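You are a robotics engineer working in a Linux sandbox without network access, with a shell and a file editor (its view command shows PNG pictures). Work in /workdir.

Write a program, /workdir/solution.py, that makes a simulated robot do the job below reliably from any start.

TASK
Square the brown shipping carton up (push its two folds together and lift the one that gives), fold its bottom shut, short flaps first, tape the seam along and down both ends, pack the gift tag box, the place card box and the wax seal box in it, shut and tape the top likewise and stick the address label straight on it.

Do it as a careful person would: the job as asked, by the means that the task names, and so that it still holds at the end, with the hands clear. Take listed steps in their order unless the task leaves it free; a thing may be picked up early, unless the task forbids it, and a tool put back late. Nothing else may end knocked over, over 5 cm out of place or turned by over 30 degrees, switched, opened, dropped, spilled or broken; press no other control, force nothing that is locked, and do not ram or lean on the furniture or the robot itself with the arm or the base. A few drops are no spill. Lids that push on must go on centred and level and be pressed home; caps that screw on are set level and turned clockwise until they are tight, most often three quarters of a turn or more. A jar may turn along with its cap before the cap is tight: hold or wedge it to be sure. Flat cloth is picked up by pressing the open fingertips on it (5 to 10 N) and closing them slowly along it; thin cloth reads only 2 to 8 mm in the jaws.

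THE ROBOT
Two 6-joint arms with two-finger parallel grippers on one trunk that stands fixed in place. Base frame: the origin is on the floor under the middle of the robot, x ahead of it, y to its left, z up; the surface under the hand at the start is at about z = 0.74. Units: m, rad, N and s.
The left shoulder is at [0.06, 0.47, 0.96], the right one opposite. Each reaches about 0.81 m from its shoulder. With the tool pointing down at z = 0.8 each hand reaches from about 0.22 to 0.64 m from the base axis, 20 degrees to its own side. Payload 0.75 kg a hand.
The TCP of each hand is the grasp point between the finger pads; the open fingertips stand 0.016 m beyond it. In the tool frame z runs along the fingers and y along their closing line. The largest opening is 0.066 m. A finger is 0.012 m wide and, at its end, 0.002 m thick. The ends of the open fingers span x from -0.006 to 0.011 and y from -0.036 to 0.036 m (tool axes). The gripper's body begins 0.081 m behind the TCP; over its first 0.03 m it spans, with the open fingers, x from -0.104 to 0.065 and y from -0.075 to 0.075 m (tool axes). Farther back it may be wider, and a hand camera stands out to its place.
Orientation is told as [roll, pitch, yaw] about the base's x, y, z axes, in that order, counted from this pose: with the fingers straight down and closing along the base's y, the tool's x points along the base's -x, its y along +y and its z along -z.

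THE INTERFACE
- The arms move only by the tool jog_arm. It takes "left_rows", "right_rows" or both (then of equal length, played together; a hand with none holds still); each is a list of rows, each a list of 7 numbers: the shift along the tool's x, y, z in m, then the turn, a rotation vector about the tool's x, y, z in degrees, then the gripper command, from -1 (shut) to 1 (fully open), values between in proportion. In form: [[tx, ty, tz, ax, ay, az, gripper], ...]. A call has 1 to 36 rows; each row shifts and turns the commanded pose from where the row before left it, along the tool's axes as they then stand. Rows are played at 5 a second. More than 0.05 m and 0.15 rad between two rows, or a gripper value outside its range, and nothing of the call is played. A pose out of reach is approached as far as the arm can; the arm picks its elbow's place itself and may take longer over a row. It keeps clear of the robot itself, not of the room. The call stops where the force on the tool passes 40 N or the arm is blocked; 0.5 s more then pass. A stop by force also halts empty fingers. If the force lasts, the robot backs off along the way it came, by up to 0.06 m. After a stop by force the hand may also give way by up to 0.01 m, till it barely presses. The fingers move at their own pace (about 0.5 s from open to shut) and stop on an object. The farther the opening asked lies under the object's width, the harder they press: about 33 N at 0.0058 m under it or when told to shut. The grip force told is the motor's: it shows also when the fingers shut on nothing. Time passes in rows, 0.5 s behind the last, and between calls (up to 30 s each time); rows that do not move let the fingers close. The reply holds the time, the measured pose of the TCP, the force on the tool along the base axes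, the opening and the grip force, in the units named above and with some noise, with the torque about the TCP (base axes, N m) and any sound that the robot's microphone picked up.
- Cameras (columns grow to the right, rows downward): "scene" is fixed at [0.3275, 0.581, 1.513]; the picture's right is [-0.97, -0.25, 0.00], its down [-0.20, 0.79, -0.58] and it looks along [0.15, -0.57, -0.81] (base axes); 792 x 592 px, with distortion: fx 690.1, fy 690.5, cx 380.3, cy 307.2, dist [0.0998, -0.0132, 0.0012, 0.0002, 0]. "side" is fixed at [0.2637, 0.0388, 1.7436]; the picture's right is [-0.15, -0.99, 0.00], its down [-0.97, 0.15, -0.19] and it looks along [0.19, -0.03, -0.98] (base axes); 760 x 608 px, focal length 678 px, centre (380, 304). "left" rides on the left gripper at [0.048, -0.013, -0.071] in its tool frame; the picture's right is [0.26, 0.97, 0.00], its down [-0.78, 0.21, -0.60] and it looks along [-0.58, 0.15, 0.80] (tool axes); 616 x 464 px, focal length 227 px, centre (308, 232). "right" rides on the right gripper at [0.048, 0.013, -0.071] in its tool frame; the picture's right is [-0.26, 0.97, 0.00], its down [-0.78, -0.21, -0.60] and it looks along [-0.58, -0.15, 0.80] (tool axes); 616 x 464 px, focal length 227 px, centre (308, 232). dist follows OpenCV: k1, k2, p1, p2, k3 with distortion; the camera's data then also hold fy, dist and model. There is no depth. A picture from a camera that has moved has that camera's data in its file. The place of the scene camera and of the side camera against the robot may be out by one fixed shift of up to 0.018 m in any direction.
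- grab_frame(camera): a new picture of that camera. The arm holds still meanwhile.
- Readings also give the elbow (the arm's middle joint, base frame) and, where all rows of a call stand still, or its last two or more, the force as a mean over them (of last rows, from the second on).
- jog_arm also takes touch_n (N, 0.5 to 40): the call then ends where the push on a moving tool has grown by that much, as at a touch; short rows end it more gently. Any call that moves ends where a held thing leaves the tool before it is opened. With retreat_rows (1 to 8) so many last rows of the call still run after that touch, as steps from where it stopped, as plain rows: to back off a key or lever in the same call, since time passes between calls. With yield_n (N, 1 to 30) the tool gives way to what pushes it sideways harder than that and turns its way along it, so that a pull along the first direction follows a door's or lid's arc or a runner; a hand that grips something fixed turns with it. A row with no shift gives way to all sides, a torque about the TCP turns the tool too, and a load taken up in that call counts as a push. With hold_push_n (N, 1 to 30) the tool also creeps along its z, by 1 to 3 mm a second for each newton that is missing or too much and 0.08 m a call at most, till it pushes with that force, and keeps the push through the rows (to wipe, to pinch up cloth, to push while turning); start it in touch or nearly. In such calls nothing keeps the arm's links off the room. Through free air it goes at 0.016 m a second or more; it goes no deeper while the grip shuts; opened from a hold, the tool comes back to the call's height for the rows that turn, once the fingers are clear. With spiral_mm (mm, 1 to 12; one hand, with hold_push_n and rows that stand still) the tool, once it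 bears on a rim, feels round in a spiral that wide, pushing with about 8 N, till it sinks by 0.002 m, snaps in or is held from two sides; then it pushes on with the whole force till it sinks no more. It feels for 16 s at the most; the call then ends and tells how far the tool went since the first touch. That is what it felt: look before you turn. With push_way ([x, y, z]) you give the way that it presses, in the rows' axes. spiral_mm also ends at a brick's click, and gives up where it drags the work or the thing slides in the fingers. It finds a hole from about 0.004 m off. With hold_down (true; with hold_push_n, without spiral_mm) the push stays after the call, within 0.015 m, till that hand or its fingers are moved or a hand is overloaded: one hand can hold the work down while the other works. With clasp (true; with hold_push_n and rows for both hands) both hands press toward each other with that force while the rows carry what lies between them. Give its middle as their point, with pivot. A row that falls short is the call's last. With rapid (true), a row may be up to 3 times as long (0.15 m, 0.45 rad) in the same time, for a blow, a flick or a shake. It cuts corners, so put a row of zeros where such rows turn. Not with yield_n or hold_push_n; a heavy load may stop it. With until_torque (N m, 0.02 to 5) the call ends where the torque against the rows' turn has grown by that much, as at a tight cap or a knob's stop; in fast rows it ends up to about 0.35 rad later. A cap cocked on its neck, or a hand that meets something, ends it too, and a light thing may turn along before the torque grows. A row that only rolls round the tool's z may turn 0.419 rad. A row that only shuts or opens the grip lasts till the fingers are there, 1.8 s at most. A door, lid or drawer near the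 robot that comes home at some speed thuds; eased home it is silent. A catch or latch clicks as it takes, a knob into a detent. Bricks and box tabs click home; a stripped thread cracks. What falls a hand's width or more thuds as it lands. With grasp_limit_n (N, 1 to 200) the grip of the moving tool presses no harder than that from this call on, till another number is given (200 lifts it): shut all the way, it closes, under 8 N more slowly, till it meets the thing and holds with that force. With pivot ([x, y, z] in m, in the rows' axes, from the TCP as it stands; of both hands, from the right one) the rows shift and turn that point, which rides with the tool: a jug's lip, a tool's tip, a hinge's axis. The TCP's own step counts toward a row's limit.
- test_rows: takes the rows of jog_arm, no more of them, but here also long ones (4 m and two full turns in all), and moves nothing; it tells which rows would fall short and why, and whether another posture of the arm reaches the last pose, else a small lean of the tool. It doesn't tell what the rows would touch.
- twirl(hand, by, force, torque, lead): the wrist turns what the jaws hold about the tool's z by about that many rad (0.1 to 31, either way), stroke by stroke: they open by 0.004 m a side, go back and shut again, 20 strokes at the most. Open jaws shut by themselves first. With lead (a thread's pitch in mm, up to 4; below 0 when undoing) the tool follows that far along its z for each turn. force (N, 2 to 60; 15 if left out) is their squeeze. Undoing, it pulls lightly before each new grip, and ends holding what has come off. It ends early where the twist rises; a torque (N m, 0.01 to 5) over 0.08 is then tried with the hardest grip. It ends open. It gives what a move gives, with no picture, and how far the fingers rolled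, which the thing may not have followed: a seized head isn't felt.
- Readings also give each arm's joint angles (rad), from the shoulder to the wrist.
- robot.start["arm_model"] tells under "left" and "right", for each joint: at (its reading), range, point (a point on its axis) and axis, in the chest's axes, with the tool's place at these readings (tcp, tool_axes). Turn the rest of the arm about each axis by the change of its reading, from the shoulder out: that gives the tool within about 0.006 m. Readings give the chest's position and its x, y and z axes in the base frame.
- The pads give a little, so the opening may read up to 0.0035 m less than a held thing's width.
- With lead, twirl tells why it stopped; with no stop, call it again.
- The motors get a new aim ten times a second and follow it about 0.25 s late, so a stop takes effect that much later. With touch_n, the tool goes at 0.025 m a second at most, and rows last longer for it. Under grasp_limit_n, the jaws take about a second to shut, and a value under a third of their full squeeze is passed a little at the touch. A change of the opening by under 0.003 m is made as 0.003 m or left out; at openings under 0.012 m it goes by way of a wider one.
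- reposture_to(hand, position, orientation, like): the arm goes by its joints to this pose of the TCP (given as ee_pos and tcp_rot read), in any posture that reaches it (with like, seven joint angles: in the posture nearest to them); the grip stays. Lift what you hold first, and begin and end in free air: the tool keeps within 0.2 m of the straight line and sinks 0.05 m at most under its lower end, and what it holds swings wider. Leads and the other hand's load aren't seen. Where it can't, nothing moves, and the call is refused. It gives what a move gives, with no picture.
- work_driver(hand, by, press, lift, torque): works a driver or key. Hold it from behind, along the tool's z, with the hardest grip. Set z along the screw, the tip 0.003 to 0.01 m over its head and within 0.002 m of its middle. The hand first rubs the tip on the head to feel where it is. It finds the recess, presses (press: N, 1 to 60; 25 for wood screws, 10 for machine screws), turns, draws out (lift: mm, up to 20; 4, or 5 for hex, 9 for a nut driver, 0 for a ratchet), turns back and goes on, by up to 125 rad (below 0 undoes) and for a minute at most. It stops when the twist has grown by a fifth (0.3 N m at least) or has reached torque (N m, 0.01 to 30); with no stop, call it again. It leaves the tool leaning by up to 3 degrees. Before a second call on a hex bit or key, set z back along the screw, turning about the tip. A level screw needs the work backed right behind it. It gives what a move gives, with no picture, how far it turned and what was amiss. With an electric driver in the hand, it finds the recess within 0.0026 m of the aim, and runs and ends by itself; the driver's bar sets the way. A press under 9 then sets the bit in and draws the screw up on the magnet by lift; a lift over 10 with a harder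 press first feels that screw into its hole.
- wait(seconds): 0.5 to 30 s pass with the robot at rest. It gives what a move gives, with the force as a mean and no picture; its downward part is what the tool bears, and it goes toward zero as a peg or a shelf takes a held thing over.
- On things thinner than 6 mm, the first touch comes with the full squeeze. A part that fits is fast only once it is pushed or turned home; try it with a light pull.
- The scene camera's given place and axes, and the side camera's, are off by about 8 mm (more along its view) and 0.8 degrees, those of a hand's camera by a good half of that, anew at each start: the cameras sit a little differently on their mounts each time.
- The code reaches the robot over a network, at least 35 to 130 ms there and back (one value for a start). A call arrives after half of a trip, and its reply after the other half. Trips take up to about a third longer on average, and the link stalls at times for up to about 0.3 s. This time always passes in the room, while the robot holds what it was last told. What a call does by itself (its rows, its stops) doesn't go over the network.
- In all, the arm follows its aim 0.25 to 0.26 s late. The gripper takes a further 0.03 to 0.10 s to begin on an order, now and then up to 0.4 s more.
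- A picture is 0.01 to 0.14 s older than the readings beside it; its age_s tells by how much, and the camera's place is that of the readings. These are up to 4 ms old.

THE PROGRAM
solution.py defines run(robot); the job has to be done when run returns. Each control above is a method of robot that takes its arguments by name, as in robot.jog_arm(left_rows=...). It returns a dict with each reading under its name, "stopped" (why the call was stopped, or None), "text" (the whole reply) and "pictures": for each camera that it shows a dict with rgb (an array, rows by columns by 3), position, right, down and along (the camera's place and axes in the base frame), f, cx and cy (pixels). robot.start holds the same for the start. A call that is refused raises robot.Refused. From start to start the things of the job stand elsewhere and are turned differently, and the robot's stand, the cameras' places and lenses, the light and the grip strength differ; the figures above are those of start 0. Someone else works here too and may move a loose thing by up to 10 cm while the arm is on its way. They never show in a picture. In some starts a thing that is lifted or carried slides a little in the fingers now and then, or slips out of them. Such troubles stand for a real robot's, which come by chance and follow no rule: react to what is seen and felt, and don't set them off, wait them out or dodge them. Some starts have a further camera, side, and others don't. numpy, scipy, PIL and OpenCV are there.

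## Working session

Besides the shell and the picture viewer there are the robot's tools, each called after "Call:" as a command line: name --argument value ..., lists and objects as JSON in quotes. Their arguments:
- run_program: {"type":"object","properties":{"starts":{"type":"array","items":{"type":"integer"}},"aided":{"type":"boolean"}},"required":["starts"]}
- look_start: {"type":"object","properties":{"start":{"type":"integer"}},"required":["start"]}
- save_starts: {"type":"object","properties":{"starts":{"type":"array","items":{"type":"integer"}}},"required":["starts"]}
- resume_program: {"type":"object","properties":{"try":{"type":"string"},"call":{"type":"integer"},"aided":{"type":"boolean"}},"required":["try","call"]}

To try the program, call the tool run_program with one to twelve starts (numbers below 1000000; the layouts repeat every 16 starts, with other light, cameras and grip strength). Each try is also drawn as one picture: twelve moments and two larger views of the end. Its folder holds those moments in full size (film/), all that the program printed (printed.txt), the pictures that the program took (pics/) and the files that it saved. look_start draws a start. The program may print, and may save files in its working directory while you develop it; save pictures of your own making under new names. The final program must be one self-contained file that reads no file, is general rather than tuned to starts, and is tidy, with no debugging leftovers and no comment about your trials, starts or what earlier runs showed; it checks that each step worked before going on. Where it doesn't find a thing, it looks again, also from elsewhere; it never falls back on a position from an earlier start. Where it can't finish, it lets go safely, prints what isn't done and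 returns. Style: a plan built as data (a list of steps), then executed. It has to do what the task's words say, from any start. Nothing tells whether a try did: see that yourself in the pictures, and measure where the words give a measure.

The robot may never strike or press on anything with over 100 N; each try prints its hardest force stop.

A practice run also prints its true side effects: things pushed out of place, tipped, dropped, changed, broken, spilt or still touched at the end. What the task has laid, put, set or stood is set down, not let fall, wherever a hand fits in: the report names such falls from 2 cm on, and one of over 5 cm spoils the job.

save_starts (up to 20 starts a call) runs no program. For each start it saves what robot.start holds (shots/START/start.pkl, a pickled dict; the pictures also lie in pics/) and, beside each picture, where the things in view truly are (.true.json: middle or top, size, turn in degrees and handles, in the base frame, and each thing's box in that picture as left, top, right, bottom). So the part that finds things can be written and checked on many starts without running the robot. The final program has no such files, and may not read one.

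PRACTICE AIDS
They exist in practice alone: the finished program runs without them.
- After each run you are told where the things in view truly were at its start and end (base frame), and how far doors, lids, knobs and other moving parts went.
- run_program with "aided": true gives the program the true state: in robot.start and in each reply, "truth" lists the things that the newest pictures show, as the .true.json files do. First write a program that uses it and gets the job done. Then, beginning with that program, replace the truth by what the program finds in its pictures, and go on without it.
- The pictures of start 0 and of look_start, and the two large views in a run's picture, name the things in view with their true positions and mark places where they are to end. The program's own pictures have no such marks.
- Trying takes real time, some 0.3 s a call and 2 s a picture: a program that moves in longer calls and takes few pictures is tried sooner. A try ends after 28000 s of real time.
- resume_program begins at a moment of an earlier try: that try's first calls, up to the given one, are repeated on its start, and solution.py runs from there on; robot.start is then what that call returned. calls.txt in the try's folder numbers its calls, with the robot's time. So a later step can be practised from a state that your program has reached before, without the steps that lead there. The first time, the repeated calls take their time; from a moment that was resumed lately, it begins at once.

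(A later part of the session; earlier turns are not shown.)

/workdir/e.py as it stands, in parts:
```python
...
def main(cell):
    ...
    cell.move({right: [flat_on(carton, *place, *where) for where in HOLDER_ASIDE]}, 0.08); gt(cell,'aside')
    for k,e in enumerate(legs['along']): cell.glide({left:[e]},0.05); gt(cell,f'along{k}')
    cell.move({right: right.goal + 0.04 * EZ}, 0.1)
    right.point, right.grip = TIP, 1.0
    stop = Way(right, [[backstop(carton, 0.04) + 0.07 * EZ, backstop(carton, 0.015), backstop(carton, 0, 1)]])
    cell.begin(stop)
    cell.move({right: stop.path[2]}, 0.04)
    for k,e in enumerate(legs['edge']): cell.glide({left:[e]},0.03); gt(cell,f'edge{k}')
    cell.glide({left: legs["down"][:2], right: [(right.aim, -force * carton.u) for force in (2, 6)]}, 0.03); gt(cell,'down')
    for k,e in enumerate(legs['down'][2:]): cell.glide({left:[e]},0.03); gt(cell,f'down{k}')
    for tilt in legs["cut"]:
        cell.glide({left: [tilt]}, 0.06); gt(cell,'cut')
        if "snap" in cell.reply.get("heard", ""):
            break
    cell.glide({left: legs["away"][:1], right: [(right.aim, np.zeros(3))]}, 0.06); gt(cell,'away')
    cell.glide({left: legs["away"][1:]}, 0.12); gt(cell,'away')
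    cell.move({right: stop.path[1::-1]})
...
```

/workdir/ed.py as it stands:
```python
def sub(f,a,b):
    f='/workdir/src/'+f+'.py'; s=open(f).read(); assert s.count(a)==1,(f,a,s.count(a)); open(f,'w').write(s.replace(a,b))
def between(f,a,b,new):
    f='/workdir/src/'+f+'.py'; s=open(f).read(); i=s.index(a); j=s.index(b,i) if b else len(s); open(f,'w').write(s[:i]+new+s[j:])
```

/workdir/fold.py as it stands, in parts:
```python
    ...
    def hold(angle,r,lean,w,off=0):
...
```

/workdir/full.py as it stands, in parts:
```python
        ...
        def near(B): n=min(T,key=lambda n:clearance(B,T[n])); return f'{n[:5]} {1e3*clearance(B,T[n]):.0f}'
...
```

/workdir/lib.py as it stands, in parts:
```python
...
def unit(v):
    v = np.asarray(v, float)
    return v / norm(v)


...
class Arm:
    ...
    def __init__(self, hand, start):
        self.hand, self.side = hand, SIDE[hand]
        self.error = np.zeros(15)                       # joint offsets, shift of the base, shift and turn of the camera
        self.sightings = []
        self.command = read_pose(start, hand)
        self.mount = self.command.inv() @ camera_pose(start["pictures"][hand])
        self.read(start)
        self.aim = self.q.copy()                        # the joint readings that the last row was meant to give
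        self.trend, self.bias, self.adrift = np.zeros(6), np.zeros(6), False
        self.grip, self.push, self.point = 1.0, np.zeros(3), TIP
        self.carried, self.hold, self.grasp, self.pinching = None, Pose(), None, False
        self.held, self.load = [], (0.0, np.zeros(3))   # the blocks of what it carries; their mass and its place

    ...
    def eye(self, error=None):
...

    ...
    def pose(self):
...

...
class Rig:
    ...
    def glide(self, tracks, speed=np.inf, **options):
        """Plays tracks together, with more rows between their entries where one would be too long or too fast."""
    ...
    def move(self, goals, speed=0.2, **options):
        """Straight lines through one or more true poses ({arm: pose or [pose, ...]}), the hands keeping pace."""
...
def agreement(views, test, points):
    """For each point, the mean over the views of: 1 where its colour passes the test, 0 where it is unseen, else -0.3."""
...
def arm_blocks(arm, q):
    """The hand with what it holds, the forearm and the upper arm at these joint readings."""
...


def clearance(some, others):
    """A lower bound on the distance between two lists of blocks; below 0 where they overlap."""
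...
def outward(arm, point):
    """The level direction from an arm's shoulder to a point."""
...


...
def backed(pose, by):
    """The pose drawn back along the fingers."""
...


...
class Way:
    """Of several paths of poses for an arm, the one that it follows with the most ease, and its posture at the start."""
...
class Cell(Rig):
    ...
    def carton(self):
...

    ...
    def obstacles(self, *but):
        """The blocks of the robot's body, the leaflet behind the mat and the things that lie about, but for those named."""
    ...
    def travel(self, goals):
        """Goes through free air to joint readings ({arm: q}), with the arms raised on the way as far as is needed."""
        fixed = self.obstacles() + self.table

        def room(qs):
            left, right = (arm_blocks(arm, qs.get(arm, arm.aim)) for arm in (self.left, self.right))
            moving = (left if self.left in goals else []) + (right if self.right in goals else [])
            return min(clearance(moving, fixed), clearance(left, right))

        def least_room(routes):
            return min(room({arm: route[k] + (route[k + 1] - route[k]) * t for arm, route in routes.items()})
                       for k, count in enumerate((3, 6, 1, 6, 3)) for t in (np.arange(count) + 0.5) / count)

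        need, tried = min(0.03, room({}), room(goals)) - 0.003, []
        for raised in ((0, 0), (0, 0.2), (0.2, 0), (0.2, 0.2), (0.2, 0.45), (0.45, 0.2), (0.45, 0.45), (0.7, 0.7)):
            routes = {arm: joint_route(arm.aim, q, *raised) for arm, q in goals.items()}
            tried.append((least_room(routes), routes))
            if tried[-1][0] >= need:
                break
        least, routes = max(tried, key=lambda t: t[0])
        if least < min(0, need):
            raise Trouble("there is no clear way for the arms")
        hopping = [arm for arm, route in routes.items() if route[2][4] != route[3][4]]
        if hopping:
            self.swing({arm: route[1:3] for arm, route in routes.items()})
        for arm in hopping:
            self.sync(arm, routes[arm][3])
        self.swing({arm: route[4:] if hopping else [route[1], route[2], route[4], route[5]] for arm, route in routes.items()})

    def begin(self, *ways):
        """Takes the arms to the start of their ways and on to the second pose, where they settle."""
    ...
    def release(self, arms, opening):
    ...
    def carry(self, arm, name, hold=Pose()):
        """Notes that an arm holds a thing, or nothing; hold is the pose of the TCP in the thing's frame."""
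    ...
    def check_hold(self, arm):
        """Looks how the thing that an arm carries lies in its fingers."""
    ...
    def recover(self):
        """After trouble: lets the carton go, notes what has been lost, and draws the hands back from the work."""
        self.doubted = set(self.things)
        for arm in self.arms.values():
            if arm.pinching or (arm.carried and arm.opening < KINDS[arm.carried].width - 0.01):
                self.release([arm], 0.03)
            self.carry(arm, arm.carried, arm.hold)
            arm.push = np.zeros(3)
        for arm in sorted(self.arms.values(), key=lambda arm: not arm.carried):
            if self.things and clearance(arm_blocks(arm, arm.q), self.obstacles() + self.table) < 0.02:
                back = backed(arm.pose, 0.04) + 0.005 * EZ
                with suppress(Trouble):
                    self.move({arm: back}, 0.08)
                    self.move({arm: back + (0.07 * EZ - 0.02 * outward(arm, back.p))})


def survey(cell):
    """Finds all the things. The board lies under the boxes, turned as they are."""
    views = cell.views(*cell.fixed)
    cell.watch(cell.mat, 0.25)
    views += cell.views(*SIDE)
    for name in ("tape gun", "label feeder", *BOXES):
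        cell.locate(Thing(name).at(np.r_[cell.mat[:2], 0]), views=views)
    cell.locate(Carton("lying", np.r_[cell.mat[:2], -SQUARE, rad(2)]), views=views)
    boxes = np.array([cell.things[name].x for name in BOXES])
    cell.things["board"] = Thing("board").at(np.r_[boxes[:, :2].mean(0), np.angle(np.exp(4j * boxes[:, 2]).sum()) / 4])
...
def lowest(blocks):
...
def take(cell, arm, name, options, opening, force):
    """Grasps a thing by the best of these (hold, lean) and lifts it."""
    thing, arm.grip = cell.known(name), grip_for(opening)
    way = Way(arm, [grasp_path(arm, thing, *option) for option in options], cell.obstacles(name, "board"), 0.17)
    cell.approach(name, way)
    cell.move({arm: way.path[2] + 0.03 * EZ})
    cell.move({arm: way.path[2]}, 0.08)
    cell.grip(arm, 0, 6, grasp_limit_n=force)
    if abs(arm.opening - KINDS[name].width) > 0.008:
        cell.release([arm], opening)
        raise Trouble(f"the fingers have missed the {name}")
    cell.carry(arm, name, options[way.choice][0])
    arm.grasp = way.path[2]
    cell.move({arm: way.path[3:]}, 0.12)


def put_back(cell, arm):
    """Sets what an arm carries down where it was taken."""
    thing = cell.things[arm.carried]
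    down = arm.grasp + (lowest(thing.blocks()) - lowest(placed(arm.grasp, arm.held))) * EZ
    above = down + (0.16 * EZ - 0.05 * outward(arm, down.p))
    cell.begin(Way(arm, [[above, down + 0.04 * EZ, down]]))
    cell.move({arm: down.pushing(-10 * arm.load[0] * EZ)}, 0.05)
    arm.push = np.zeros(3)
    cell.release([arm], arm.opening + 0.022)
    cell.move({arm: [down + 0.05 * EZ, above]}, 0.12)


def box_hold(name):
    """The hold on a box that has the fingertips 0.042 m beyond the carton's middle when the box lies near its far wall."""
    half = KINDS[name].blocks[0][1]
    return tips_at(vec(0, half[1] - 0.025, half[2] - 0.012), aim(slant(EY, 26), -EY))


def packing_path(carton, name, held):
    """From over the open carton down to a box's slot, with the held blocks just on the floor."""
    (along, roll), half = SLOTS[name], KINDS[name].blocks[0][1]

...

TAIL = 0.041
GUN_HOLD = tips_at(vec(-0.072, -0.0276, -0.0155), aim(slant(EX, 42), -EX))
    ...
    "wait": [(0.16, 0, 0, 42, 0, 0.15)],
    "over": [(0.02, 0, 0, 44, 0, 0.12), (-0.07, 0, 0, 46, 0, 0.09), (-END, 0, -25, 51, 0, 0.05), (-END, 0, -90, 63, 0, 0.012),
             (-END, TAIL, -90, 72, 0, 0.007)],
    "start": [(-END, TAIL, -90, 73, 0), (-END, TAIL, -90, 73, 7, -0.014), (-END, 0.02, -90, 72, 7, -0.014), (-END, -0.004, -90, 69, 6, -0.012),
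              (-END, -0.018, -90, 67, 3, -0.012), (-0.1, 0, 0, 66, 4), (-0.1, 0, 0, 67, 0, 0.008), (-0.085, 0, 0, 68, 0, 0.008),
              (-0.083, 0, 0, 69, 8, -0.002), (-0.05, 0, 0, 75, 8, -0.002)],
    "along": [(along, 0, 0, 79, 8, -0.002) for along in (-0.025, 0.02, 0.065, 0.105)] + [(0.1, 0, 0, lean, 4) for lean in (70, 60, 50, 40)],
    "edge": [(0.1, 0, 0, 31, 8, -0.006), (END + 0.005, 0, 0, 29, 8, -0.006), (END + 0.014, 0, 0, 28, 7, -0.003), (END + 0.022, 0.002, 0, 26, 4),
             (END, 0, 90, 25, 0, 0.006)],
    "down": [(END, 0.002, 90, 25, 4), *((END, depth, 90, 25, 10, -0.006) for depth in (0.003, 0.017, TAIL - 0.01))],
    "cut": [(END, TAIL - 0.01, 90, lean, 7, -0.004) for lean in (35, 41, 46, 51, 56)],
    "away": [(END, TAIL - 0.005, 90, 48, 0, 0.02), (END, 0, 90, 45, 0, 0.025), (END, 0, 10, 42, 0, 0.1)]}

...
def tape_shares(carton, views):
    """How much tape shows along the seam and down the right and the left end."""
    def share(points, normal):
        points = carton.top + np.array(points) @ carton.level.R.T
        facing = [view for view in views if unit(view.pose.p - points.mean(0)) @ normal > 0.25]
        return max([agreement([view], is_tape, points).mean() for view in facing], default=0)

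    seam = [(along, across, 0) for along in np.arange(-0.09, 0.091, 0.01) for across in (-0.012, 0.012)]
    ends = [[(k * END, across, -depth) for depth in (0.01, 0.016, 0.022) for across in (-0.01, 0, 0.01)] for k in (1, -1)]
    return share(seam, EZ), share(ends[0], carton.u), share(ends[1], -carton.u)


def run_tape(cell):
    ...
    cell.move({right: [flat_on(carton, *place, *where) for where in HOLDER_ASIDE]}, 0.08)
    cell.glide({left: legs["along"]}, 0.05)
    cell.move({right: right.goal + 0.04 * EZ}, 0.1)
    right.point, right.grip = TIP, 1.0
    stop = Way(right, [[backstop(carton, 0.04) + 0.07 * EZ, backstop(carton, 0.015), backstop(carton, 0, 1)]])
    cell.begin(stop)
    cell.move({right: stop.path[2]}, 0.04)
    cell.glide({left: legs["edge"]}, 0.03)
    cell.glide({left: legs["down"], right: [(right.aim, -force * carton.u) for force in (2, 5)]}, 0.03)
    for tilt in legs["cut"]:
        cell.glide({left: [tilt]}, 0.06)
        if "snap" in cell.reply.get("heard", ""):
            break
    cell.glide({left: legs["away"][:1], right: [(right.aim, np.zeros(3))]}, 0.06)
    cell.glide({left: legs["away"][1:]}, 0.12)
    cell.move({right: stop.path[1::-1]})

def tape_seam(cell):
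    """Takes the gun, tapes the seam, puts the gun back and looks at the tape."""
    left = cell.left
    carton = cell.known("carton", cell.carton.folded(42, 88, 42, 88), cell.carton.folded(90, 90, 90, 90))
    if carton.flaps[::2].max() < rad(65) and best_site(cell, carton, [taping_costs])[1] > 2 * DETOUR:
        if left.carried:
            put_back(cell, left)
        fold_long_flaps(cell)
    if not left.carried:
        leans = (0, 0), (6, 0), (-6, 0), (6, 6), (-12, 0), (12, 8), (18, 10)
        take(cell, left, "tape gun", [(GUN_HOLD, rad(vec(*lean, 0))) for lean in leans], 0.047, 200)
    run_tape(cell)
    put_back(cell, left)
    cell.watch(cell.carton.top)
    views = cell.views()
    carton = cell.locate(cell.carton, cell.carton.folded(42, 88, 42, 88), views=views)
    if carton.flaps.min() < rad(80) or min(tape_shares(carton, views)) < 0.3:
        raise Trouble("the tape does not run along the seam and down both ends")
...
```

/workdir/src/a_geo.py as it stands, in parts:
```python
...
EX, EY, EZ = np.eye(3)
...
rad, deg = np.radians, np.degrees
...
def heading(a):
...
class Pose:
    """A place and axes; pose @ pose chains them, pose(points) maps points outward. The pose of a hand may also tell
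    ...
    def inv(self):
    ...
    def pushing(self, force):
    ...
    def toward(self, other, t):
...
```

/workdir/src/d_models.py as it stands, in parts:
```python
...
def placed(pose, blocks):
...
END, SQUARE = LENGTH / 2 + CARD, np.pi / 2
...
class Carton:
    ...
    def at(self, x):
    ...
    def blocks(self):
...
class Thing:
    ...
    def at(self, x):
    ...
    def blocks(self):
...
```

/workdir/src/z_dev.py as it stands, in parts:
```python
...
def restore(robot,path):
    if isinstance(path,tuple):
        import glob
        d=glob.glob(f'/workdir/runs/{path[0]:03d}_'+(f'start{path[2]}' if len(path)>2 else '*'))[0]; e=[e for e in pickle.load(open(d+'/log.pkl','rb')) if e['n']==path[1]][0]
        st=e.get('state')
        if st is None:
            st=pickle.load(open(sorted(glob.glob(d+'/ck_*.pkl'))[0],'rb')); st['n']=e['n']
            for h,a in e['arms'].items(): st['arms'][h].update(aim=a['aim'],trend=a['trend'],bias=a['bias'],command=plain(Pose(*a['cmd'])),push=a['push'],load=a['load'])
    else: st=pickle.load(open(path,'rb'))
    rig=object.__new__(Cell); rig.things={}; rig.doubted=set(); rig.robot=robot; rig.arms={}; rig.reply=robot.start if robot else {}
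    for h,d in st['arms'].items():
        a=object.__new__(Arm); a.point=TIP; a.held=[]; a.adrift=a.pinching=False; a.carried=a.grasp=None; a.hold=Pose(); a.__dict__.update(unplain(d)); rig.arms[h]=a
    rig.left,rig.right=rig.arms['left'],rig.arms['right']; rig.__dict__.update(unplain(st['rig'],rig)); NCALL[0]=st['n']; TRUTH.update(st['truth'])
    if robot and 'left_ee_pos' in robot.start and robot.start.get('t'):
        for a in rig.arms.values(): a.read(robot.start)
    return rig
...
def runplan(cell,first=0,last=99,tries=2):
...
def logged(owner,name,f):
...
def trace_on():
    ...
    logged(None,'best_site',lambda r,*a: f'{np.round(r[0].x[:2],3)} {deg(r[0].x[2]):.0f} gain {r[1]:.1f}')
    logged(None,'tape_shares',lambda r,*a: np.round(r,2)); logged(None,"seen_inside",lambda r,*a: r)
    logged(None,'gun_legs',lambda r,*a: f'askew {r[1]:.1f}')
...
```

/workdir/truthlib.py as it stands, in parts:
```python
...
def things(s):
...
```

```bash
cd /workdir && python3 - <<'E'
from ed import *
sub('l_tape','TAIL = 0.041','TAIL = 0.044')
between('l_tape','    "over": [','    "along": [','''    "over": [(0.02, 0, 0, 44, 0, 0.12), (-0.07, 0, 0, 46, 0, 0.09), (-END, 0, -25, 51, 0, 0.05), (-END, 0, -90, 63, 0, 0.012),
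             (-END, TAIL, -90, 72, 0, 0.007)],
    "start": [(-END, TAIL, -90, 73, 0), (-END, TAIL, -90, 75, 7, -0.016), (-END, 0.02, -90, 73, 7, -0.016), (-END, -0.004, -90, 69, 6, -0.013),
              (-END, -0.018, -90, 67, 3, -0.012), (-0.1, 0, 0, 66, 4), (-0.1, 0, 0, 67, 0, 0.008), (-0.085, 0, 0, 68, 0, 0.008),
              (-0.083, 0, 0, 69, 8, -0.002), (-0.05, 0, 0, 75, 8, -0.002)],
''')
between('l_tape','    "down": [','    "away": [','''    "down": [(END, 0.002, 90, 25, 4), *((END, depth, 90, 25, 10, -0.006) for depth in (0.003, 0.017, 0.031))],
    "cut": [(END, 0.031, 90, lean, 7, -0.004) for lean in (35, 41, 46, 51, 56)],
''')
sub('l_tape','"away": [(END, TAIL - 0.005, 90, 48','"away": [(END, 0.036, 90, 48')
sub('l_tape','for force in (2, 5)]}','for force in (2, 6)]}')
sub('l_tape','for depth in (0.01, 0.016, 0.022) for','for depth in (0.01, 0.018, 0.026, 0.034) for')
sub('l_tape','''    if carton.flaps.min() < rad(80) or min(tape_shares(carton, views)) < 0.3:''','''    seam, *ends = tape_shares(carton, views)
    if carton.flaps.min() < rad(80) or seam < 0.85 or min(ends) < 0.7:''')
between('j_pack','def put_back','def box_hold','''def put_back(cell, arm):
    """Sets what an arm carries down where it was taken, or a little aside if something else has come too near."""
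    with suppress(Trouble):
        cell.check_hold(arm)
    name, paths = arm.carried, []
    shifts = [np.zeros(3)] + [0.013 * heading(a) for a in rad(np.arange(0, 360, 45))]
    for shift, share in product(shifts, (1, 0.5, 0)):
        down = (arm.lifted @ arm.grasp.toward(arm.hold, share)) + shift
        down += (lowest(cell.things[name].blocks()) - lowest(placed(down, arm.held))) * EZ
        paths.append([down + (0.16 * EZ - 0.05 * outward(arm, down.p)), down + 0.09 * EZ, down + 0.04 * EZ, down])
    way = Way(arm, paths, cell.obstacles("board"), 0.15)
    cell.begin(way)
    cell.move({arm: way.path[2]}, 0.12)
    cell.move({arm: way.path[3].pushing(-10 * arm.load[0] * EZ)}, 0.05)
    laid, arm.push = arm.pose @ arm.hold.inv(), np.zeros(3)
    cell.things[name] = cell.things[name].at(np.r_[laid.p[:2], np.arctan2(laid.R[1, 0], laid.R[0, 0])])
    cell.release([arm], arm.opening + 0.022)
    cell.move({arm: way.path[2::-1]}, 0.12)


''')
sub('j_pack','''    cell.carry(arm, name, options[way.choice][0])
    arm.grasp = way.path[2]
''','''    arm.grasp = options[way.choice][0]
    arm.lifted = way.path[2] @ arm.grasp.inv()
    cell.carry(arm, name, arm.grasp)
''')
sub('c_rig','''        self.carried, self.hold, self.grasp, self.pinching = None, Pose(), None, False
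''','''        self.carried, self.hold, self.pinching = None, Pose(), False
        self.grasp = self.lifted = None                 # the hold and the pose with which the thing left the table
''')
between('f_cell','        for arm in sorted(self.arms.values(), key=lambda arm: not arm.carried):','def survey','''        for arm in sorted(self.arms.values(), key=lambda arm: not arm.carried):
            if self.things and clearance(arm_blocks(arm, arm.q), self.obstacles() + self.table) < 0.02:
                self.withdraw(arm)

    def withdraw(self, arm):
        """Draws a hand back along its fingers and up; where it can't go that way, the shoulder raises it."""
        back = backed(arm.pose, 0.04) + 0.005 * EZ
        for goal in (back, back + (0.07 * EZ - 0.02 * outward(arm, back.p))):
            for speed in (0.08, 0.04, 0.02):
                with suppress(Trouble):
                    self.move({arm: goal}, speed)
                    break
            else:
                self.glide({arm: [(arm.aim - 0.12 * np.eye(6)[1], np.zeros(3))]}, 0.05)


''')
sub('f_cell','if least < min(0, need):','if least < min(0, need) - 0.01:')
E
grep -n "def at" -A6 src/d_models.py | head -40; grep -n "__add__\|def toward" -A4 src/a_geo.py; python3 - <<'E'
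import pickle
print([s for s in range(16) if 'side' not in pickle.load(open(f'/workdir/shots/{s}/start.pkl','rb'))['pictures']])
E
ls shots
```

```text
228:    def at(self, x):
229-        return Carton(self.stance, np.r_[x[:3], self.x[3:]])
230-
231-    def sheared(self, degrees):
232-        return Carton(self.stance, np.r_[self.x[:3], rad(degrees), self.flaps])
233-
234-    def folded(self, *degrees):
--
314:    def at(self, x):
315-        return Thing(self.name, level(x) + KINDS[self.name].height * EZ)
316-
317-    def blocks(self):
318-        return placed(self.pose, KINDS[self.name].blocks)
319-
320-    def patches(self):
74:    def __add__(self, shift):
75-        return Pose(self.p + shift, self.R)
76-
77-    def inv(self):
78-        return Pose(-self.R.T @ self.p, self.R.T)
--
85:    def toward(self, other, t):
86-        pose = Pose(self.p + t * (other.p - self.p), self.R @ rot(t * rotvec(self.R.T @ other.R)))
87-        return pose.pushing(self.push + t * (other.push - self.push))
88-
89-    def gap(self, other):
[]
0
1
10
11
12
13
14
15
2
3
4
5
6
7
8
9
```

```bash
cd /workdir && cat src/d_models.py
```

```text
# ---------------------------------------------------------------- colours

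def is_card(f):
    return (f[..., 1] < -0.05) & (f[..., 1] > -0.33) & (f[..., 2] > 0.08) & (f[..., 2] - f[..., 1] > 0.2)


def is_tape(f):
    return (f[..., 2] > 0.42) & (f[..., 1] < -0.12) & (f[..., 2] > -1.25 * f[..., 1])


def is_carton(f):
    return is_card(f) | is_tape(f)


def is_red(f):
    return (f[..., 1] < -0.33) & (f[..., 2] < -0.4 * f[..., 1]) & (f[..., 2] > -0.08)


def is_amber(f):
    return (f[..., 1] < -0.15) & (f[..., 2] > 0.28) & (f[..., 2] > -1.1 * f[..., 1])


def is_dark(f):
    return (f[..., 0] < -0.45) & (np.abs(f[..., 1]) < 0.13) & (f[..., 2] < 0.08) & (f[..., 2] > -0.3)


def is_white(f):
    return (f[..., 0] > -0.3) & (np.abs(f[..., 1]) < 0.1) & (np.abs(f[..., 2]) < 0.12)


def tint(f, hue):
    """How strongly a colour shows that hue: about 1 on it, 0 on grey and on other hues."""
    along, across = f[..., 1:] @ hue / (hue @ hue), f[..., 1:] @ (hue[::-1] * (1, -1)) / (hue @ hue)
    return np.maximum(0, along - 2 * np.maximum(0, np.abs(across) - 0.12 * along))


def red_edge(inner, outer):
    return is_red(inner) & ~is_red(outer)


def amber_edge(inner, outer):
    return is_amber(inner) & (outer[..., 2] - outer[..., 1] < 0.6 * (inner[..., 2] - inner[..., 1]))


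def card_edge(inner, outer):
    return is_carton(inner) & ((outer[..., 2] - outer[..., 1] < 0.16) | ((outer[..., 1] < -0.36) & ~is_tape(outer)))


def dark_edge(inner, outer):
    return is_dark(inner) & ((outer[..., 0] - inner[..., 0] > 0.4) | (np.abs(outer[..., 1]) > 0.2))


def white_edge(inner, outer):
    return is_white(inner) & ((inner[..., 0] - outer[..., 0] > 0.35) | (norm(outer[..., 1:] - inner[..., 1:], axis=-1) > 0.15))


# ---------------------------------------------------------------- fitting models to pictures

CORNERS = np.array([[x, y, z] for x in (-1, 1) for y in (-1, 1) for z in (-1, 1)], float)
NEAR, WIDE = (0.01, 0.005, 0.003), (0.02, 0.01, 0.005, 0.003)       # how far edges are sought, round by round


def span(x, y, z):
    """The block, a pose and half sizes, between so much and so much on each axis."""
    low, high = np.array([x, y, z], float).T
    return Pose((low + high) / 2), (high - low) / 2


def placed(pose, blocks):
    return [(pose @ p, half) for p, half in blocks]


def corners(blocks):
    return [pose(CORNERS * half) for pose, half in blocks]


def surface(blocks, step):
    """Points spread over the middle planes of flat blocks."""
    def spread(half):
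        return np.linspace(-half + 0.003, half - 0.003, max(2, round(2 * half / step)))

    return np.vstack([pose(table_grid(spread(half[0]), spread(half[1]), 0).reshape(-1, 3)) for pose, half in blocks])


def drum(radius, *heights):
    """The corners of a disc or a cylinder about the z axis."""
    return np.array([radius * heading(a) + z * EZ for z in heights for a in np.arange(0, 2 * np.pi, np.pi / 16)])


def level(x):
    """The frame on the table at x[:2], turned by x[2]."""
    return Pose(vec(x[0], x[1], TABLE), rot(x[2] * EZ))


def outline(view, solids, step):
    """Points on the outline that convex solids show together. Each lies between two of their corners, counted through
    all solids: returns these, how far between them, and the place and the outward normal in the picture."""
    mask, ends, parts, first = view.hidden.copy(), [np.zeros((0, 2), int)], [np.zeros(0)], 0
    for solid in solids:
        if view.depth(solid).min() > 0.005:
            hull = view.cover(solid, mask)
            hull = np.r_[hull, hull[0]]
            way = np.r_[0, np.cumsum(norm(np.diff(solid[hull], axis=0), axis=1))]
            edge, part = np.divmod(np.interp(np.arange(step / 2, way[-1], step), way, np.arange(len(hull))), 1)
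            ends.append(first + np.column_stack([hull[edge.astype(int)], hull[edge.astype(int) + 1]]))
            parts.append(part)
        first += len(solid)
    ends, parts, points = np.vstack(ends), np.concatenate(parts)[:, None], np.vstack(solids)
    a, b = points[ends[:, 0]], points[ends[:, 1]]
    uv = view.project(a + parts * (b - a))
    along = view.project(a + (parts + 0.01) * (b - a)) - uv
    n = along[:, ::-1] * (1, -1) / (norm(along, axis=1, keepdims=True) + 1e-12)
    free = view.inside(uv, 4) & (view.sample(uv + 2 * n, mask) + view.sample(uv + 4 * n, mask) + view.sample(uv - 3 * n, view.hidden) == 0)
    return ends[free], parts[free], uv[free], n[free]


def edge_marks(view, uv, n, reach, gate):
    """Which of these edge points are found in the picture, and where. gate(inner, outer) tells an edge by its colours."""
    d, f, seen = view.profile(uv, n, reach + 2.5, view.stack)
    seen &= view.sample(uv[:, None] + d[None, :, None] * n[:, None], view.hidden) == 0
    good = gate(f[:, :-10, :3], f[:, 10:, :3]) & seen[:, :-10] & seen[:, 10:]
    slope = norm(f[:, 6:-4, 3:] - f[:, 4:-6, 3:], axis=-1)
    off, height = peak(d[5:-5], slope * good / (1 + (d[5:-5] / (1.5 * reach)) ** 2))
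    return height > 4, uv + off[:, None] * n


def fit_outline(views, model, x0, spread, reaches, step):
    """Fits model(x), a list of (gate, convex solids), to the views. Returns x and the share of its outline that was found."""
    x, spread, marks = np.array(x0, float), np.asarray(spread) + 1e-6, []

    def misses(x):
        points = [np.vstack(solids) for _, solids in model(x)]
        return np.concatenate([((view.project(points[k][ends[:, 0]] * (1 - parts) + points[k][ends[:, 1]] * parts) - uv) * n).sum(1) / px
                               for view, k, ends, parts, uv, n, px in marks])

    for reach in reaches:
        marks, offered = [], 8
        for k, (gate, solids) in enumerate(model(x)):
            for view in views:
                ends, parts, uv, n = outline(view, solids, step)
                if len(ends):
                    px = float(np.clip(round(reach * view.f[0] / np.median(view.depth(np.vstack(solids)[ends[:, 0]]))), 2, 30))
                    found, uv = edge_marks(view, uv, n, px, gate)
                    marks.append((view, k, ends[found], parts[found], uv[found], n[found], max(0.6, px / 5)))
                    offered += len(ends)
        if sum(len(mark[2]) for mark in marks) < 8:
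            return np.array(x0, float), 0.0
        x = x0 + least_squares(lambda y: np.r_[0.6 * soften(misses(x0 + y * spread)), y], (x - x0) / spread, max_nfev=15).x * spread
    return x, np.sum(np.abs(misses(x)) < 1.5) / offered


def agreement(views, test, points):
    """For each point, the mean over the views of: 1 where its colour passes the test, 0 where it is unseen, else -0.3."""
    total = 0
    for view in views:
        if test not in view.maps:
            view.maps[test] = cv2.GaussianBlur(np.float32((1.3 * test(view.stack[..., :3]) - 0.3) * (view.hidden == 0)), (0, 0), 1.5)
        uv = view.project(points)
        total = total + view.sample(uv, view.maps[test]) * view.inside(uv) * (view.depth(points) > 0.02)
    return total / len(views)


def search(views, patches, places, yaws):
    """For each yaw, the score and the place and yaw near it at which patches, [(colour test, points)], fall best on their colours."""
    def best(places, yaw):
        scores = np.mean([agreement(views, test, places[:, None] + points @ rot(yaw * EZ).T).mean(1) for test, points in patches], 0)
        return scores.max(), np.r_[places[scores.argmax(), :2], yaw]

    for score, x in sorted((best(places, yaw) for yaw in yaws), key=lambda found: -found[0])[:6]:
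        for size in (1, 0.5, 0.25):
            shifts = np.arange(-2, 3) * 0.008 * size
            near = table_grid(x[0] + shifts, x[1] + shifts, TABLE).reshape(-1, 3)
            score, x = max((best(near, x[2] + k * rad(6) * size) for k in (0, -1, 1)), key=lambda found: found[0])
        yield score, x


def find(views, guesses, places):
    """Looks for a thing, in any of the guessed states, at these places. Returns the best fit and its support."""
    found = [(score, guess.at(x)) for guess in guesses for score, x in search(views, guess.patches(), places, guess.yaws)]
    return max((thing.fitted(views, WIDE) for _, thing in sorted(found, key=lambda f: -f[0])[:6]), key=lambda fit: fit[1])


# ---------------------------------------------------------------- the carton

LENGTH, WIDTH, HEIGHT, CARD, FLAP = 0.21, 0.15, 0.091, 0.0035, 0.076
END, SQUARE = LENGTH / 2 + CARD, np.pi / 2


def carton_blocks(pose, shear, flaps):
    """The carton's walls and flaps. Its frame lies in the middle of the first wall's inner face: x toward the second
    wall, y along the creases, z into the carton. shear is 90 degrees when square; flaps[end][wall] is 0 for a flap in
    line with its wall and 90 degrees for a shut one."""
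    side = WIDTH * vec(np.cos(shear), 0, np.sin(shear))
    creases = [-LENGTH / 2 * EX, LENGTH / 2 * EX, LENGTH / 2 * EX + side, -LENGTH / 2 * EX + side]
    blocks = []
    for k in range(4):
        a, b = creases[k], creases[(k + 1) % 4]
        x = unit(b - a)
        z = vec(-x[2], 0, x[0])
        wall = pose @ Pose((a + b) / 2 - CARD / 2 * z, np.column_stack([x, EY, z]))
        wide, high = (LENGTH / 2, HEIGHT / 2) if k % 2 == 0 else (WIDTH / 2, HEIGHT / 2 - 0.004)
        blocks.append((wall, vec(wide, high, CARD / 2)))
        for end, sign in enumerate((-1, 1)):
            flap = wall @ Pose(sign * high * EY, rot(sign * flaps[end][k] * EX)) @ Pose(sign * FLAP / 2 * EY)
            blocks.append((flap, vec(wide - (0.002 if k % 2 == 0 else 0.005), FLAP / 2, CARD / 2)))
    return blocks


class Carton:
    """Where and how the carton is. It is "lying" on a long wall, "upturned" on its top flaps, "tipped" on a long wall
    with its bottom shut, or "upright". x holds its place, the heading of its length, its shear and the angles of the four
    flaps that are toward the robot or up: lower or near, right, upper or far, and left."""
    name, yaws = "carton", rad(np.arange(-130, -29, 20))

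    def __init__(self, stance, x):
        self.stance, self.x = stance, np.r_[x, np.zeros(8 - len(x))]
        self.shear, self.flaps = self.x[3], self.x[4:]
        self.level = level(self.x)                      # on the table, under the lower wall's or the carton's middle
        self.u, self.w = self.level.R[:, 0], self.level.R[:, 1]
        rim = HEIGHT + (FLAP if stance == "upturned" else CARD / 2)
        self.top = self.level.p + (rim + CARD / 2) * EZ
        if stance in ("lying", "tipped"):
            self.pose = self.level + CARD * EZ
        else:
            half = WIDTH / 2 * vec(np.cos(self.shear), np.sin(self.shear), 0)
            self.pose = self.level @ Pose((rim - HEIGHT / 2) * EZ - half, rot(-SQUARE * EX))

    def at(self, x):
        return Carton(self.stance, np.r_[x[:3], self.x[3:]])

    def sheared(self, degrees):
        return Carton(self.stance, np.r_[self.x[:3], rad(degrees), self.flaps])

    def folded(self, *degrees):
        return Carton(self.stance, np.r_[self.x[:4], rad(degrees)])

    def blocks(self):
        return carton_blocks(self.pose, self.shear, [self.flaps, [SQUARE * (self.stance in ("tipped", "upright"))] * 4])

    def patches(self):
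        return [(is_carton, self.level.inv()(surface(self.blocks(), 0.04)))]

    def feet(self):
        """The points on its near side that have to be over the table."""
        return self.level([(k * 0.07, {"lying": -0.125, "tipped": -0.09}.get(self.stance, -0.06), 0) for k in (-1, 1)])

    def hinge(self, k):
        """Standing: the frame in the middle of a flap's crease, with x into the carton and z up."""
        wall, half = self.blocks()[3 * k]
        return Pose(wall(-half[1] * EY), aim(EZ, wall.R[:, 2]))

    def fitted(self, views, reaches=NEAR):
        """The carton near this one whose outline fits the views best, and how much of its outline was found."""
        loose = np.where(self.flaps > rad(80), 0.01, np.where(self.flaps > rad(20), 0.2, 0.06))
        x, support = fit_outline(views, lambda x: [(card_edge, corners(Carton(self.stance, x).blocks()))], self.x,
                                 np.r_[0.01, 0.01, 0.1, 0.1 if self.shear > rad(8) else 0.02, loose], reaches, 0.008)
        return Carton(self.stance, x), support


# ---------------------------------------------------------------- the other things

class Kind:
    """A rigid thing's parts with the gates of their edges, its patches of colour, its blocks, how high its frame lies and
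    how surely so, the yaws at which it is sought, its width in the fingers and its mass."""

    def __init__(self, parts=(), patches=(), blocks=(), height=0.0, loose=0.001, yaws=range(0, 360, 20), width=0.0, mass=0.0):
        self.parts, self.patches, self.blocks, self.height, self.loose = parts, patches, list(blocks), height, loose
        self.yaws, self.width, self.mass = rad(yaws), width, mass


def box_kind(size, hue):
    def is_tinted(f):
        return tint(f, vec(*hue)) > 0.4

    def tinted_edge(inner, outer):
        return tint(inner, vec(*hue)) > 0.2 + 1.5 * tint(outer, vec(*hue))

    block = (Pose(), vec(*size) / 2)
    filling = np.vstack([surface([(Pose(z * EZ), block[1] - 0.003)], 0.012) for z in (-0.008, 0.008)])
    return Kind([(tinted_edge, corners([block]))], [(is_tinted, filling)], [block], size[2] / 2 + 0.005, 0.004,
                range(0, 180, 30), size[0] - 0.002, 0.05)


# The gun's frame lies in the middle of its roll, with x toward its nose, y away from its roller and z up as it lies.
ROLLER, ROLLER_RADIUS = vec(0.104, -0.06, 0), 0.0125
HANDLE = span((-0.186, -0.059), (-0.0375, -0.0178), (-0.0135, 0.0135))
GUN = Kind([(red_edge, [drum(0.038, 0.0255)]), (red_edge, corners([HANDLE])), (amber_edge, [drum(0.0538, -0.0255, 0.0255)])],
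           [(is_red, drum(0.022, 0.0255)[::4]), (is_red, surface([HANDLE], 0.016))],
           [(Pose(R=rot(rad(a) * EZ)), vec(0.05, 0.021, 0.029)) for a in range(0, 180, 45)]
           + [HANDLE, (Pose((0.025, -0.032, 0), rot(rad(-7.3) * EZ)), vec(0.08, 0.02, 0.029)), (Pose(ROLLER), vec(0.012, 0.012, 0.029))],
           0.029, width=0.021, mass=0.4)

# The feeder's frame lies on the table, with y from the label's free end toward the feeder's back.
HOUSING, SHEET = span((-0.0595, 0.0595), (-0.049, 0.058), (0, 0.074)), span((-0.025, 0.025), (-0.083, -0.007), (0.0754, 0.0756))
FEEDER = Kind([(dark_edge, corners([HOUSING])), (white_edge, corners([SHEET]))],
              [(is_dark, np.array([(x, y, 0.074) for x in (-0.042, 0, 0.042) for y in (-0.03, 0.008, 0.04) if x or y > 0])),
               (is_white, surface([span((-0.018, 0.018), (-0.046, -0.012), (0.0755, 0.0755))], 0.012))], [HOUSING, SHEET])
NOTHING = Kind()
BOXES = ("gift tag box", "place card box", "wax seal box")
KINDS = {"tape gun": GUN, "label feeder": FEEDER, "board": Kind(blocks=[span((-0.11, 0.11), (-0.11, 0.11), (0, 0.008))]),
         "label": Kind([(white_edge, corners([(Pose(), SHEET[1])]))]),
         "gift tag box": box_kind((0.05, 0.085, 0.032), (-0.25, -0.13)), "place card box": box_kind((0.054, 0.1, 0.03), (0.35, -0.41)),
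         "wax seal box": box_kind((0.045, 0.06, 0.036), (0.45, 0.5))}


class Thing:
    """A thing of a kind at a pose."""

    def __init__(self, name, pose=Pose()):
        self.name, self.pose, self.yaws = name, pose, KINDS[name].yaws
        self.x = np.r_[pose.p[:2], np.arctan2(pose.R[1, 0], pose.R[0, 0])]
        self.level = level(self.x)

    def at(self, x):
        return Thing(self.name, level(x) + KINDS[self.name].height * EZ)

    def blocks(self):
        return placed(self.pose, KINDS[self.name].blocks)

    def patches(self):
        return [(test, points + KINDS[self.name].height * EZ) for test, points in KINDS[self.name].patches]

    def fitted(self, views, reaches=NEAR, spread=None):
        """The thing near this one whose outline fits the views best, and how much of its outline was found."""
        def moved(x):
            return self.pose @ Pose(x[:3], rot(x[3:]))

        kind = KINDS[self.name]
        x, support = fit_outline(views, lambda x: [(gate, [moved(x)(solid) for solid in solids]) for gate, solids in kind.parts],
                                 np.zeros(6), (0.01, 0.01, kind.loose, 0, 0, 0.2) if spread is None else spread, reaches, 0.005)
        return Thing(self.name, moved(x)), support
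```

```bash
cd /workdir && python3 - <<'E'
from ed import *
sub('z_dev',"a.carried=a.grasp=None;","a.carried=a.grasp=a.lifted=None;")
sub('z_dev',"    logged(None,'tape_shares',lambda r,*a: np.round(r,2));","    logged(None,'tape_shares',lambda r,*a: f'{np.round(r,2)} tails {tails(*a)}');")
open('src/z_dev.py','a').write('''def tails(carton,views):
    out=[]
    for k in (1,-1):
        F=[v for v in views if unit(v.pose.p-carton.top-k*END*carton.u)@(k*carton.u)>0.25]
        out.append(max([sum(agreement([v],is_tape,np.array([carton.top+k*END*carton.u-d*EZ for d in np.arange(0.005,0.08,0.01)]))>0.5)*10 for v in F],default=-1))
    return [int(x) for x in out]
''')
E
cat > e.py <<'E'
def main(cell):
    trace_on(); runplan(cell,tries=3)
E
./mk e.py; time OMP_NUM_THREADS=1 python3 dry.py 2>&1 | cut -c1-900
```

```text
#0 t=598 p=183 cpu=15 2:lift_fold(0.47,0.11,-95)+slide  | 4:roll_up(0.40,0.05,-75)  | 7:tape_seam(0.40,0.05,-75)+d0.54a24k0.7 H(0.015, 0)q3=68r20  | 9:roll_up(0.38,-0.02,-90)  | 14:fold_long_(0.42,0.08,-65)+slide  | 15:tape_seam(0.42,0.08,-65)+d0.53a18k0.6 H(0.035, 10)q3=70r17 
#1 t=683 p=199 cpu=16 2:lift_fold(0.51,0.14,-90)+slide  | 3:bend_squar(0.51,0.09,-90)+slide  | 4:roll_up(0.46,0.11,-90)  | 6:fold_long_(0.47,0.07,-75)+slide  | 7:tape_seam(0.47,0.07,-75)+d0.57a30k1.2 H(0.035, 10)q3=54r16  | 9:roll_up(0.47,-0.02,-65)  | 12:pack q3r=41[ approach:1672] | 13:fold_short(0.46,0.08,-95)+slide q3r=41[ approach:1352] | 14:fold_long_(0.47,0.04,-75)+slide  | 15:tape_seam(0.47,0.04,-75)+d0.59a28k1.3 H(0.015, 0)q3=65r16 
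#2 t=609 p=183 cpu=15 3:bend_squar(0.48,0.07,-85)+slide  | 4:roll_up(0.43,0.05,-75)  | 7:tape_seam(0.43,0.05,-75)+d0.55a26k1.0 H(0.035, 10)q3=68r14 obst=4[l18/label move:1609] | 9:roll_up(0.41,-0.03,-80)  | 14:fold_long_(0.43,0.07,-70)+slide  | 15:tape_seam(0.43,0.07,-70)+d0.54a22k0.6 H(0.035, 10)q3=70r17 
#3 t=601 p=183 cpu=15 2:lift_fold(0.48,0.08,-80)+slide  | 4:roll_up(0.40,0.05,-75)  | 7:tape_seam(0.40,0.05,-75)+d0.54a24k0.7 H(0.015, 0)q3=68r20  | 9:roll_up(0.38,-0.05,-85)  | 14:fold_long_(0.44,0.07,-70)+slide  | 15:tape_seam(0.44,0.07,-70)+d0.55a23k0.7 H(0.035, 10)q3=68r17 
#4 t=605 p=183 cpu=15 2:lift_fold(0.51,0.11,-95)+slide  | 4:roll_up(0.39,0.05,-75)  | 7:tape_seam(0.39,0.05,-75)+d0.53a24k0.7 H(0.015, 0)q3=68r20  | 9:roll_up(0.35,0.01,-90)  | 14:fold_long_(0.42,0.05,-70)+slide  | 15:tape_seam(0.42,0.05,-70)+d0.55a21k0.6 H(0.035, 10)q3=76r16 
#5 t=599 p=183 cpu=15 2:lift_fold(0.47,0.07,-105)+slide  | 4:roll_up(0.40,0.05,-75)  | 7:tape_seam(0.40,0.05,-75)+d0.54a24k0.8 H(0.035, 10)q3=72r12  | 9:roll_up(0.37,-0.03,-90)  | 14:fold_long_(0.43,0.07,-70)+slide  | 15:tape_seam(0.43,0.07,-70)+d0.54a22k0.6 H(0.035, 10)q3=70r17 
#6 t=600 p=183 cpu=15 2:lift_fold(0.47,-0.05,-100)+slide  | 4:roll_up(0.37,0.04,-75)  | 7:tape_seam(0.37,0.04,-75)+d0.53a21k0.7 H(0.035, 0)q3=70r25  | 9:roll_up(0.36,-0.03,-95)  | 14:fold_long_(0.43,0.01,-80)+slide  | 15:tape_seam(0.43,0.01,-80)+d0.59a28k1.1 H(0.015, 0)q3=77r13 
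#7 t=614 p=183 cpu=15 2:lift_fold(0.47,0.04,-105)+slide  | 4:roll_up(0.39,0.05,-75)  | 7:tape_seam(0.39,0.05,-75)+d0.53a23k0.7 H(0.035, 10)q3=73r12  | 9:roll_up(0.39,-0.02,-90)  | 14:fold_long_(0.43,0.08,-65)+slide  | 15:tape_seam(0.43,0.08,-65)+d0.54a19k0.6 H(0.035, 10)q3=68r17 
#8 t=610 p=183 cpu=15 2:lift_fold(0.47,-0.06,-95)+slide  | 4:roll_up(0.36,0.01,-95)  | 6:fold_long_(0.37,0.02,-80)+slide  | 7:tape_seam(0.37,0.02,-80)+d0.54a25k0.8 H(0.035, 0)q3=70r18  | 9:roll_up(0.36,-0.10,-55)  | 14:fold_long_(0.44,0.01,-80)+slide obst=1[l8/label move:1322] | 15:tape_seam(0.44,0.01,-80)+d0.60a29k1.2 H(0.015, 0)q3=75r12 
#9 t=616 p=191 cpu=16 2:lift_fold(0.49,0.02,-85)+slide  | 3:bend_squar(0.47,-0.03,-90)+slide  | 4:roll_up(0.39,0.05,-75)  | 7:tape_seam(0.39,0.05,-75)+d0.53a23k0.7 H(0.035, 10)q3=73r12  | 9:roll_up(0.33,-0.03,-85)  | 14:fold_long_(0.42,-0.02,-85)+slide  | 15:tape_seam(0.42,-0.02,-85)+d0.60a31k1.4 H(0.035, 0)q3=77r10 
#10 t=605 p=183 cpu=15 2:lift_fold body=3[ move:1440] | 3:bend_squar(0.47,-0.00,-95)+slide  | 4:roll_up(0.39,0.05,-75)  | 7:tape_seam(0.39,0.05,-75)+d0.53a23k0.7 H(0.035, 10)q3=73r12  | 9:roll_up(0.39,-0.00,-75)  | 14:fold_long_(0.43,0.01,-80)+slide  | 15:tape_seam(0.43,0.01,-80)+d0.59a29k1.1 H(0.015, 0)q3=77r13 
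#11 t=629 p=191 cpu=15 2:lift_fold(0.48,0.07,-90)+slide  | 3:bend_squar(0.48,-0.00,-90)+slide  | 4:roll_up(0.43,0.05,-75)  | 7:tape_seam(0.43,0.05,-75)+d0.55a26k1.0 H(0.035, 10)q3=68r14  | 9:roll_up(0.43,-0.03,-70)  | 14:fold_long_(0.43,0.05,-70)+slide  | 15:tape_seam(0.43,0.05,-70)+d0.55a21k0.7 H(0.035, 10)q3=75r16 obst=2[l18/label move:1609]
#12 t=611 p=183 cpu=15 2:lift_fold(0.49,0.07,-85)+slide  | 4:roll_up(0.39,0.05,-75)  | 7:tape_seam(0.39,0.05,-75)+d0.53a23k0.7 H(0.035, 10)q3=73r12  | 9:roll_up(0.39,-0.02,-90)  | 14:fold_long_(0.43,0.08,-65)+slide  | 15:tape_seam(0.43,0.08,-65)+d0.54a18k0.6 H(0.035, 10)q3=69r17 
#13 t=596 p=183 cpu=14 2:lift_fold(0.48,-0.00,-105)+slide  | 4:roll_up(0.39,0.05,-75)  | 7:tape_seam(0.39,0.05,-75)+d0.53a23k0.7 H(0.035, 10)q3=73r12  | 9:roll_up(0.38,-0.00,-80)  | 14:fold_long_(0.43,0.02,-75)+slide  | 15:tape_seam(0.43,0.02,-75)+d0.58a25k1.2 H(0.015, 0)q3=76r17 
#14 t=602 p=183 cpu=15 3:bend_squar(0.47,-0.02,-95)+slide  | 4:roll_up(0.40,0.05,-75)  | 7:tape_seam(0.40,0.05,-75)+d0.54a24k0.8 H(0.035, 10)q3=72r12  | 9:roll_up(0.39,-0.07,-70)  | 14:fold_long_(0.43,-0.02,-85)+slide  | 15:tape_seam(0.43,-0.02,-85)+d0.61a32k1.6 H(0.035, 0)q3=75r11 -askew=-16[ gl:1929]
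#15 t=621 p=191 cpu=15 2:lift_fold(0.51,0.05,-90)+slide  | 3:bend_squar(0.47,-0.02,-90)+slide  | 4:roll_up(0.40,0.05,-75)  | 7:tape_seam(0.40,0.05,-75)+d0.54a24k0.7 H(0.015, 0)q3=68r20  | 9:roll_up(0.40,-0.07,-70)  | 14:fold_long_(0.42,-0.02,-85)+slide  | 15:tape_seam(0.42,-0.02,-85)+d0.61a32k1.5 H(0.035, 0)q3=76r11 
real	2m2.200s
user	3m53.498s
sys	0m8.143s
```

Call:
save_starts --starts '[16,17,18,19,36,37,54,55,72,73,90,107,124,141,158,175,1000,2001,30002,400003]'

```text
shots/16: start.pkl, pics/000_scene.true.json, pics/000_right.true.json, pics/000_left.true.json, pics/000_side.true.json
shots/17: start.pkl, pics/000_scene.true.json, pics/000_right.true.json, pics/000_left.true.json, pics/000_side.true.json
shots/18: start.pkl, pics/000_scene.true.json, pics/000_right.true.json, pics/000_left.true.json, pics/000_side.true.json
shots/19: start.pkl, pics/000_scene.true.json, pics/000_right.true.json, pics/000_left.true.json, pics/000_side.true.json
shots/36: start.pkl, pics/000_scene.true.json, pics/000_right.true.json, pics/000_left.true.json, pics/000_side.true.json
shots/37: start.pkl, pics/000_scene.true.json, pics/000_right.true.json, pics/000_left.true.json, pics/000_side.true.json
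shots/54: start.pkl, pics/000_scene.true.json, pics/000_right.true.json, pics/000_left.true.json, pics/000_side.true.json
shots/55: start.pkl, pics/000_scene.true.json, pics/000_right.true.json, pics/000_left.true.json, pics/000_side.true.json
shots/72: start.pkl, pics/000_scene.true.json, pics/000_right.true.json, pics/000_left.true.json, pics/000_side.true.json
shots/73: start.pkl, pics/000_scene.true.json, pics/000_right.true.json, pics/000_left.true.json, pics/000_side.true.json
shots/90: start.pkl, pics/000_scene.true.json, pics/000_right.true.json, pics/000_left.true.json, pics/000_side.true.json
shots/107: start.pkl, pics/000_scene.true.json, pics/000_right.true.json, pics/000_left.true.json, pics/000_side.true.json
shots/124: start.pkl, pics/000_scene.true.json, pics/000_right.true.json, pics/000_left.true.json, pics/000_side.true.json
shots/141: start.pkl, pics/000_scene.true.json, pics/000_right.true.json, pics/000_left.true.json, pics/000_side.true.json
shots/158: start.pkl, pics/000_scene.true.json, pics/000_right.true.json, pics/000_left.true.json, pics/000_side.true.json
shots/175: start.pkl, pics/000_scene.true.json, pics/000_right.true.json, pics/000_left.true.json, pics/000_side.true.json
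shots/1000: start.pkl, pics/000_scene.true.json, pics/000_right.true.json, pics/000_left.true.json, pics/000_side.true.json
shots/2001: start.pkl, pics/000_scene.true.json, pics/000_right.true.json, pics/000_left.true.json, pics/000_side.true.json
shots/30002: start.pkl, pics/000_scene.true.json, pics/000_right.true.json, pics/000_left.true.json, pics/000_side.true.json
shots/400003: start.pkl, pics/000_scene.true.json, pics/000_right.true.json, pics/000_left.true.json, pics/000_side.true.json
```

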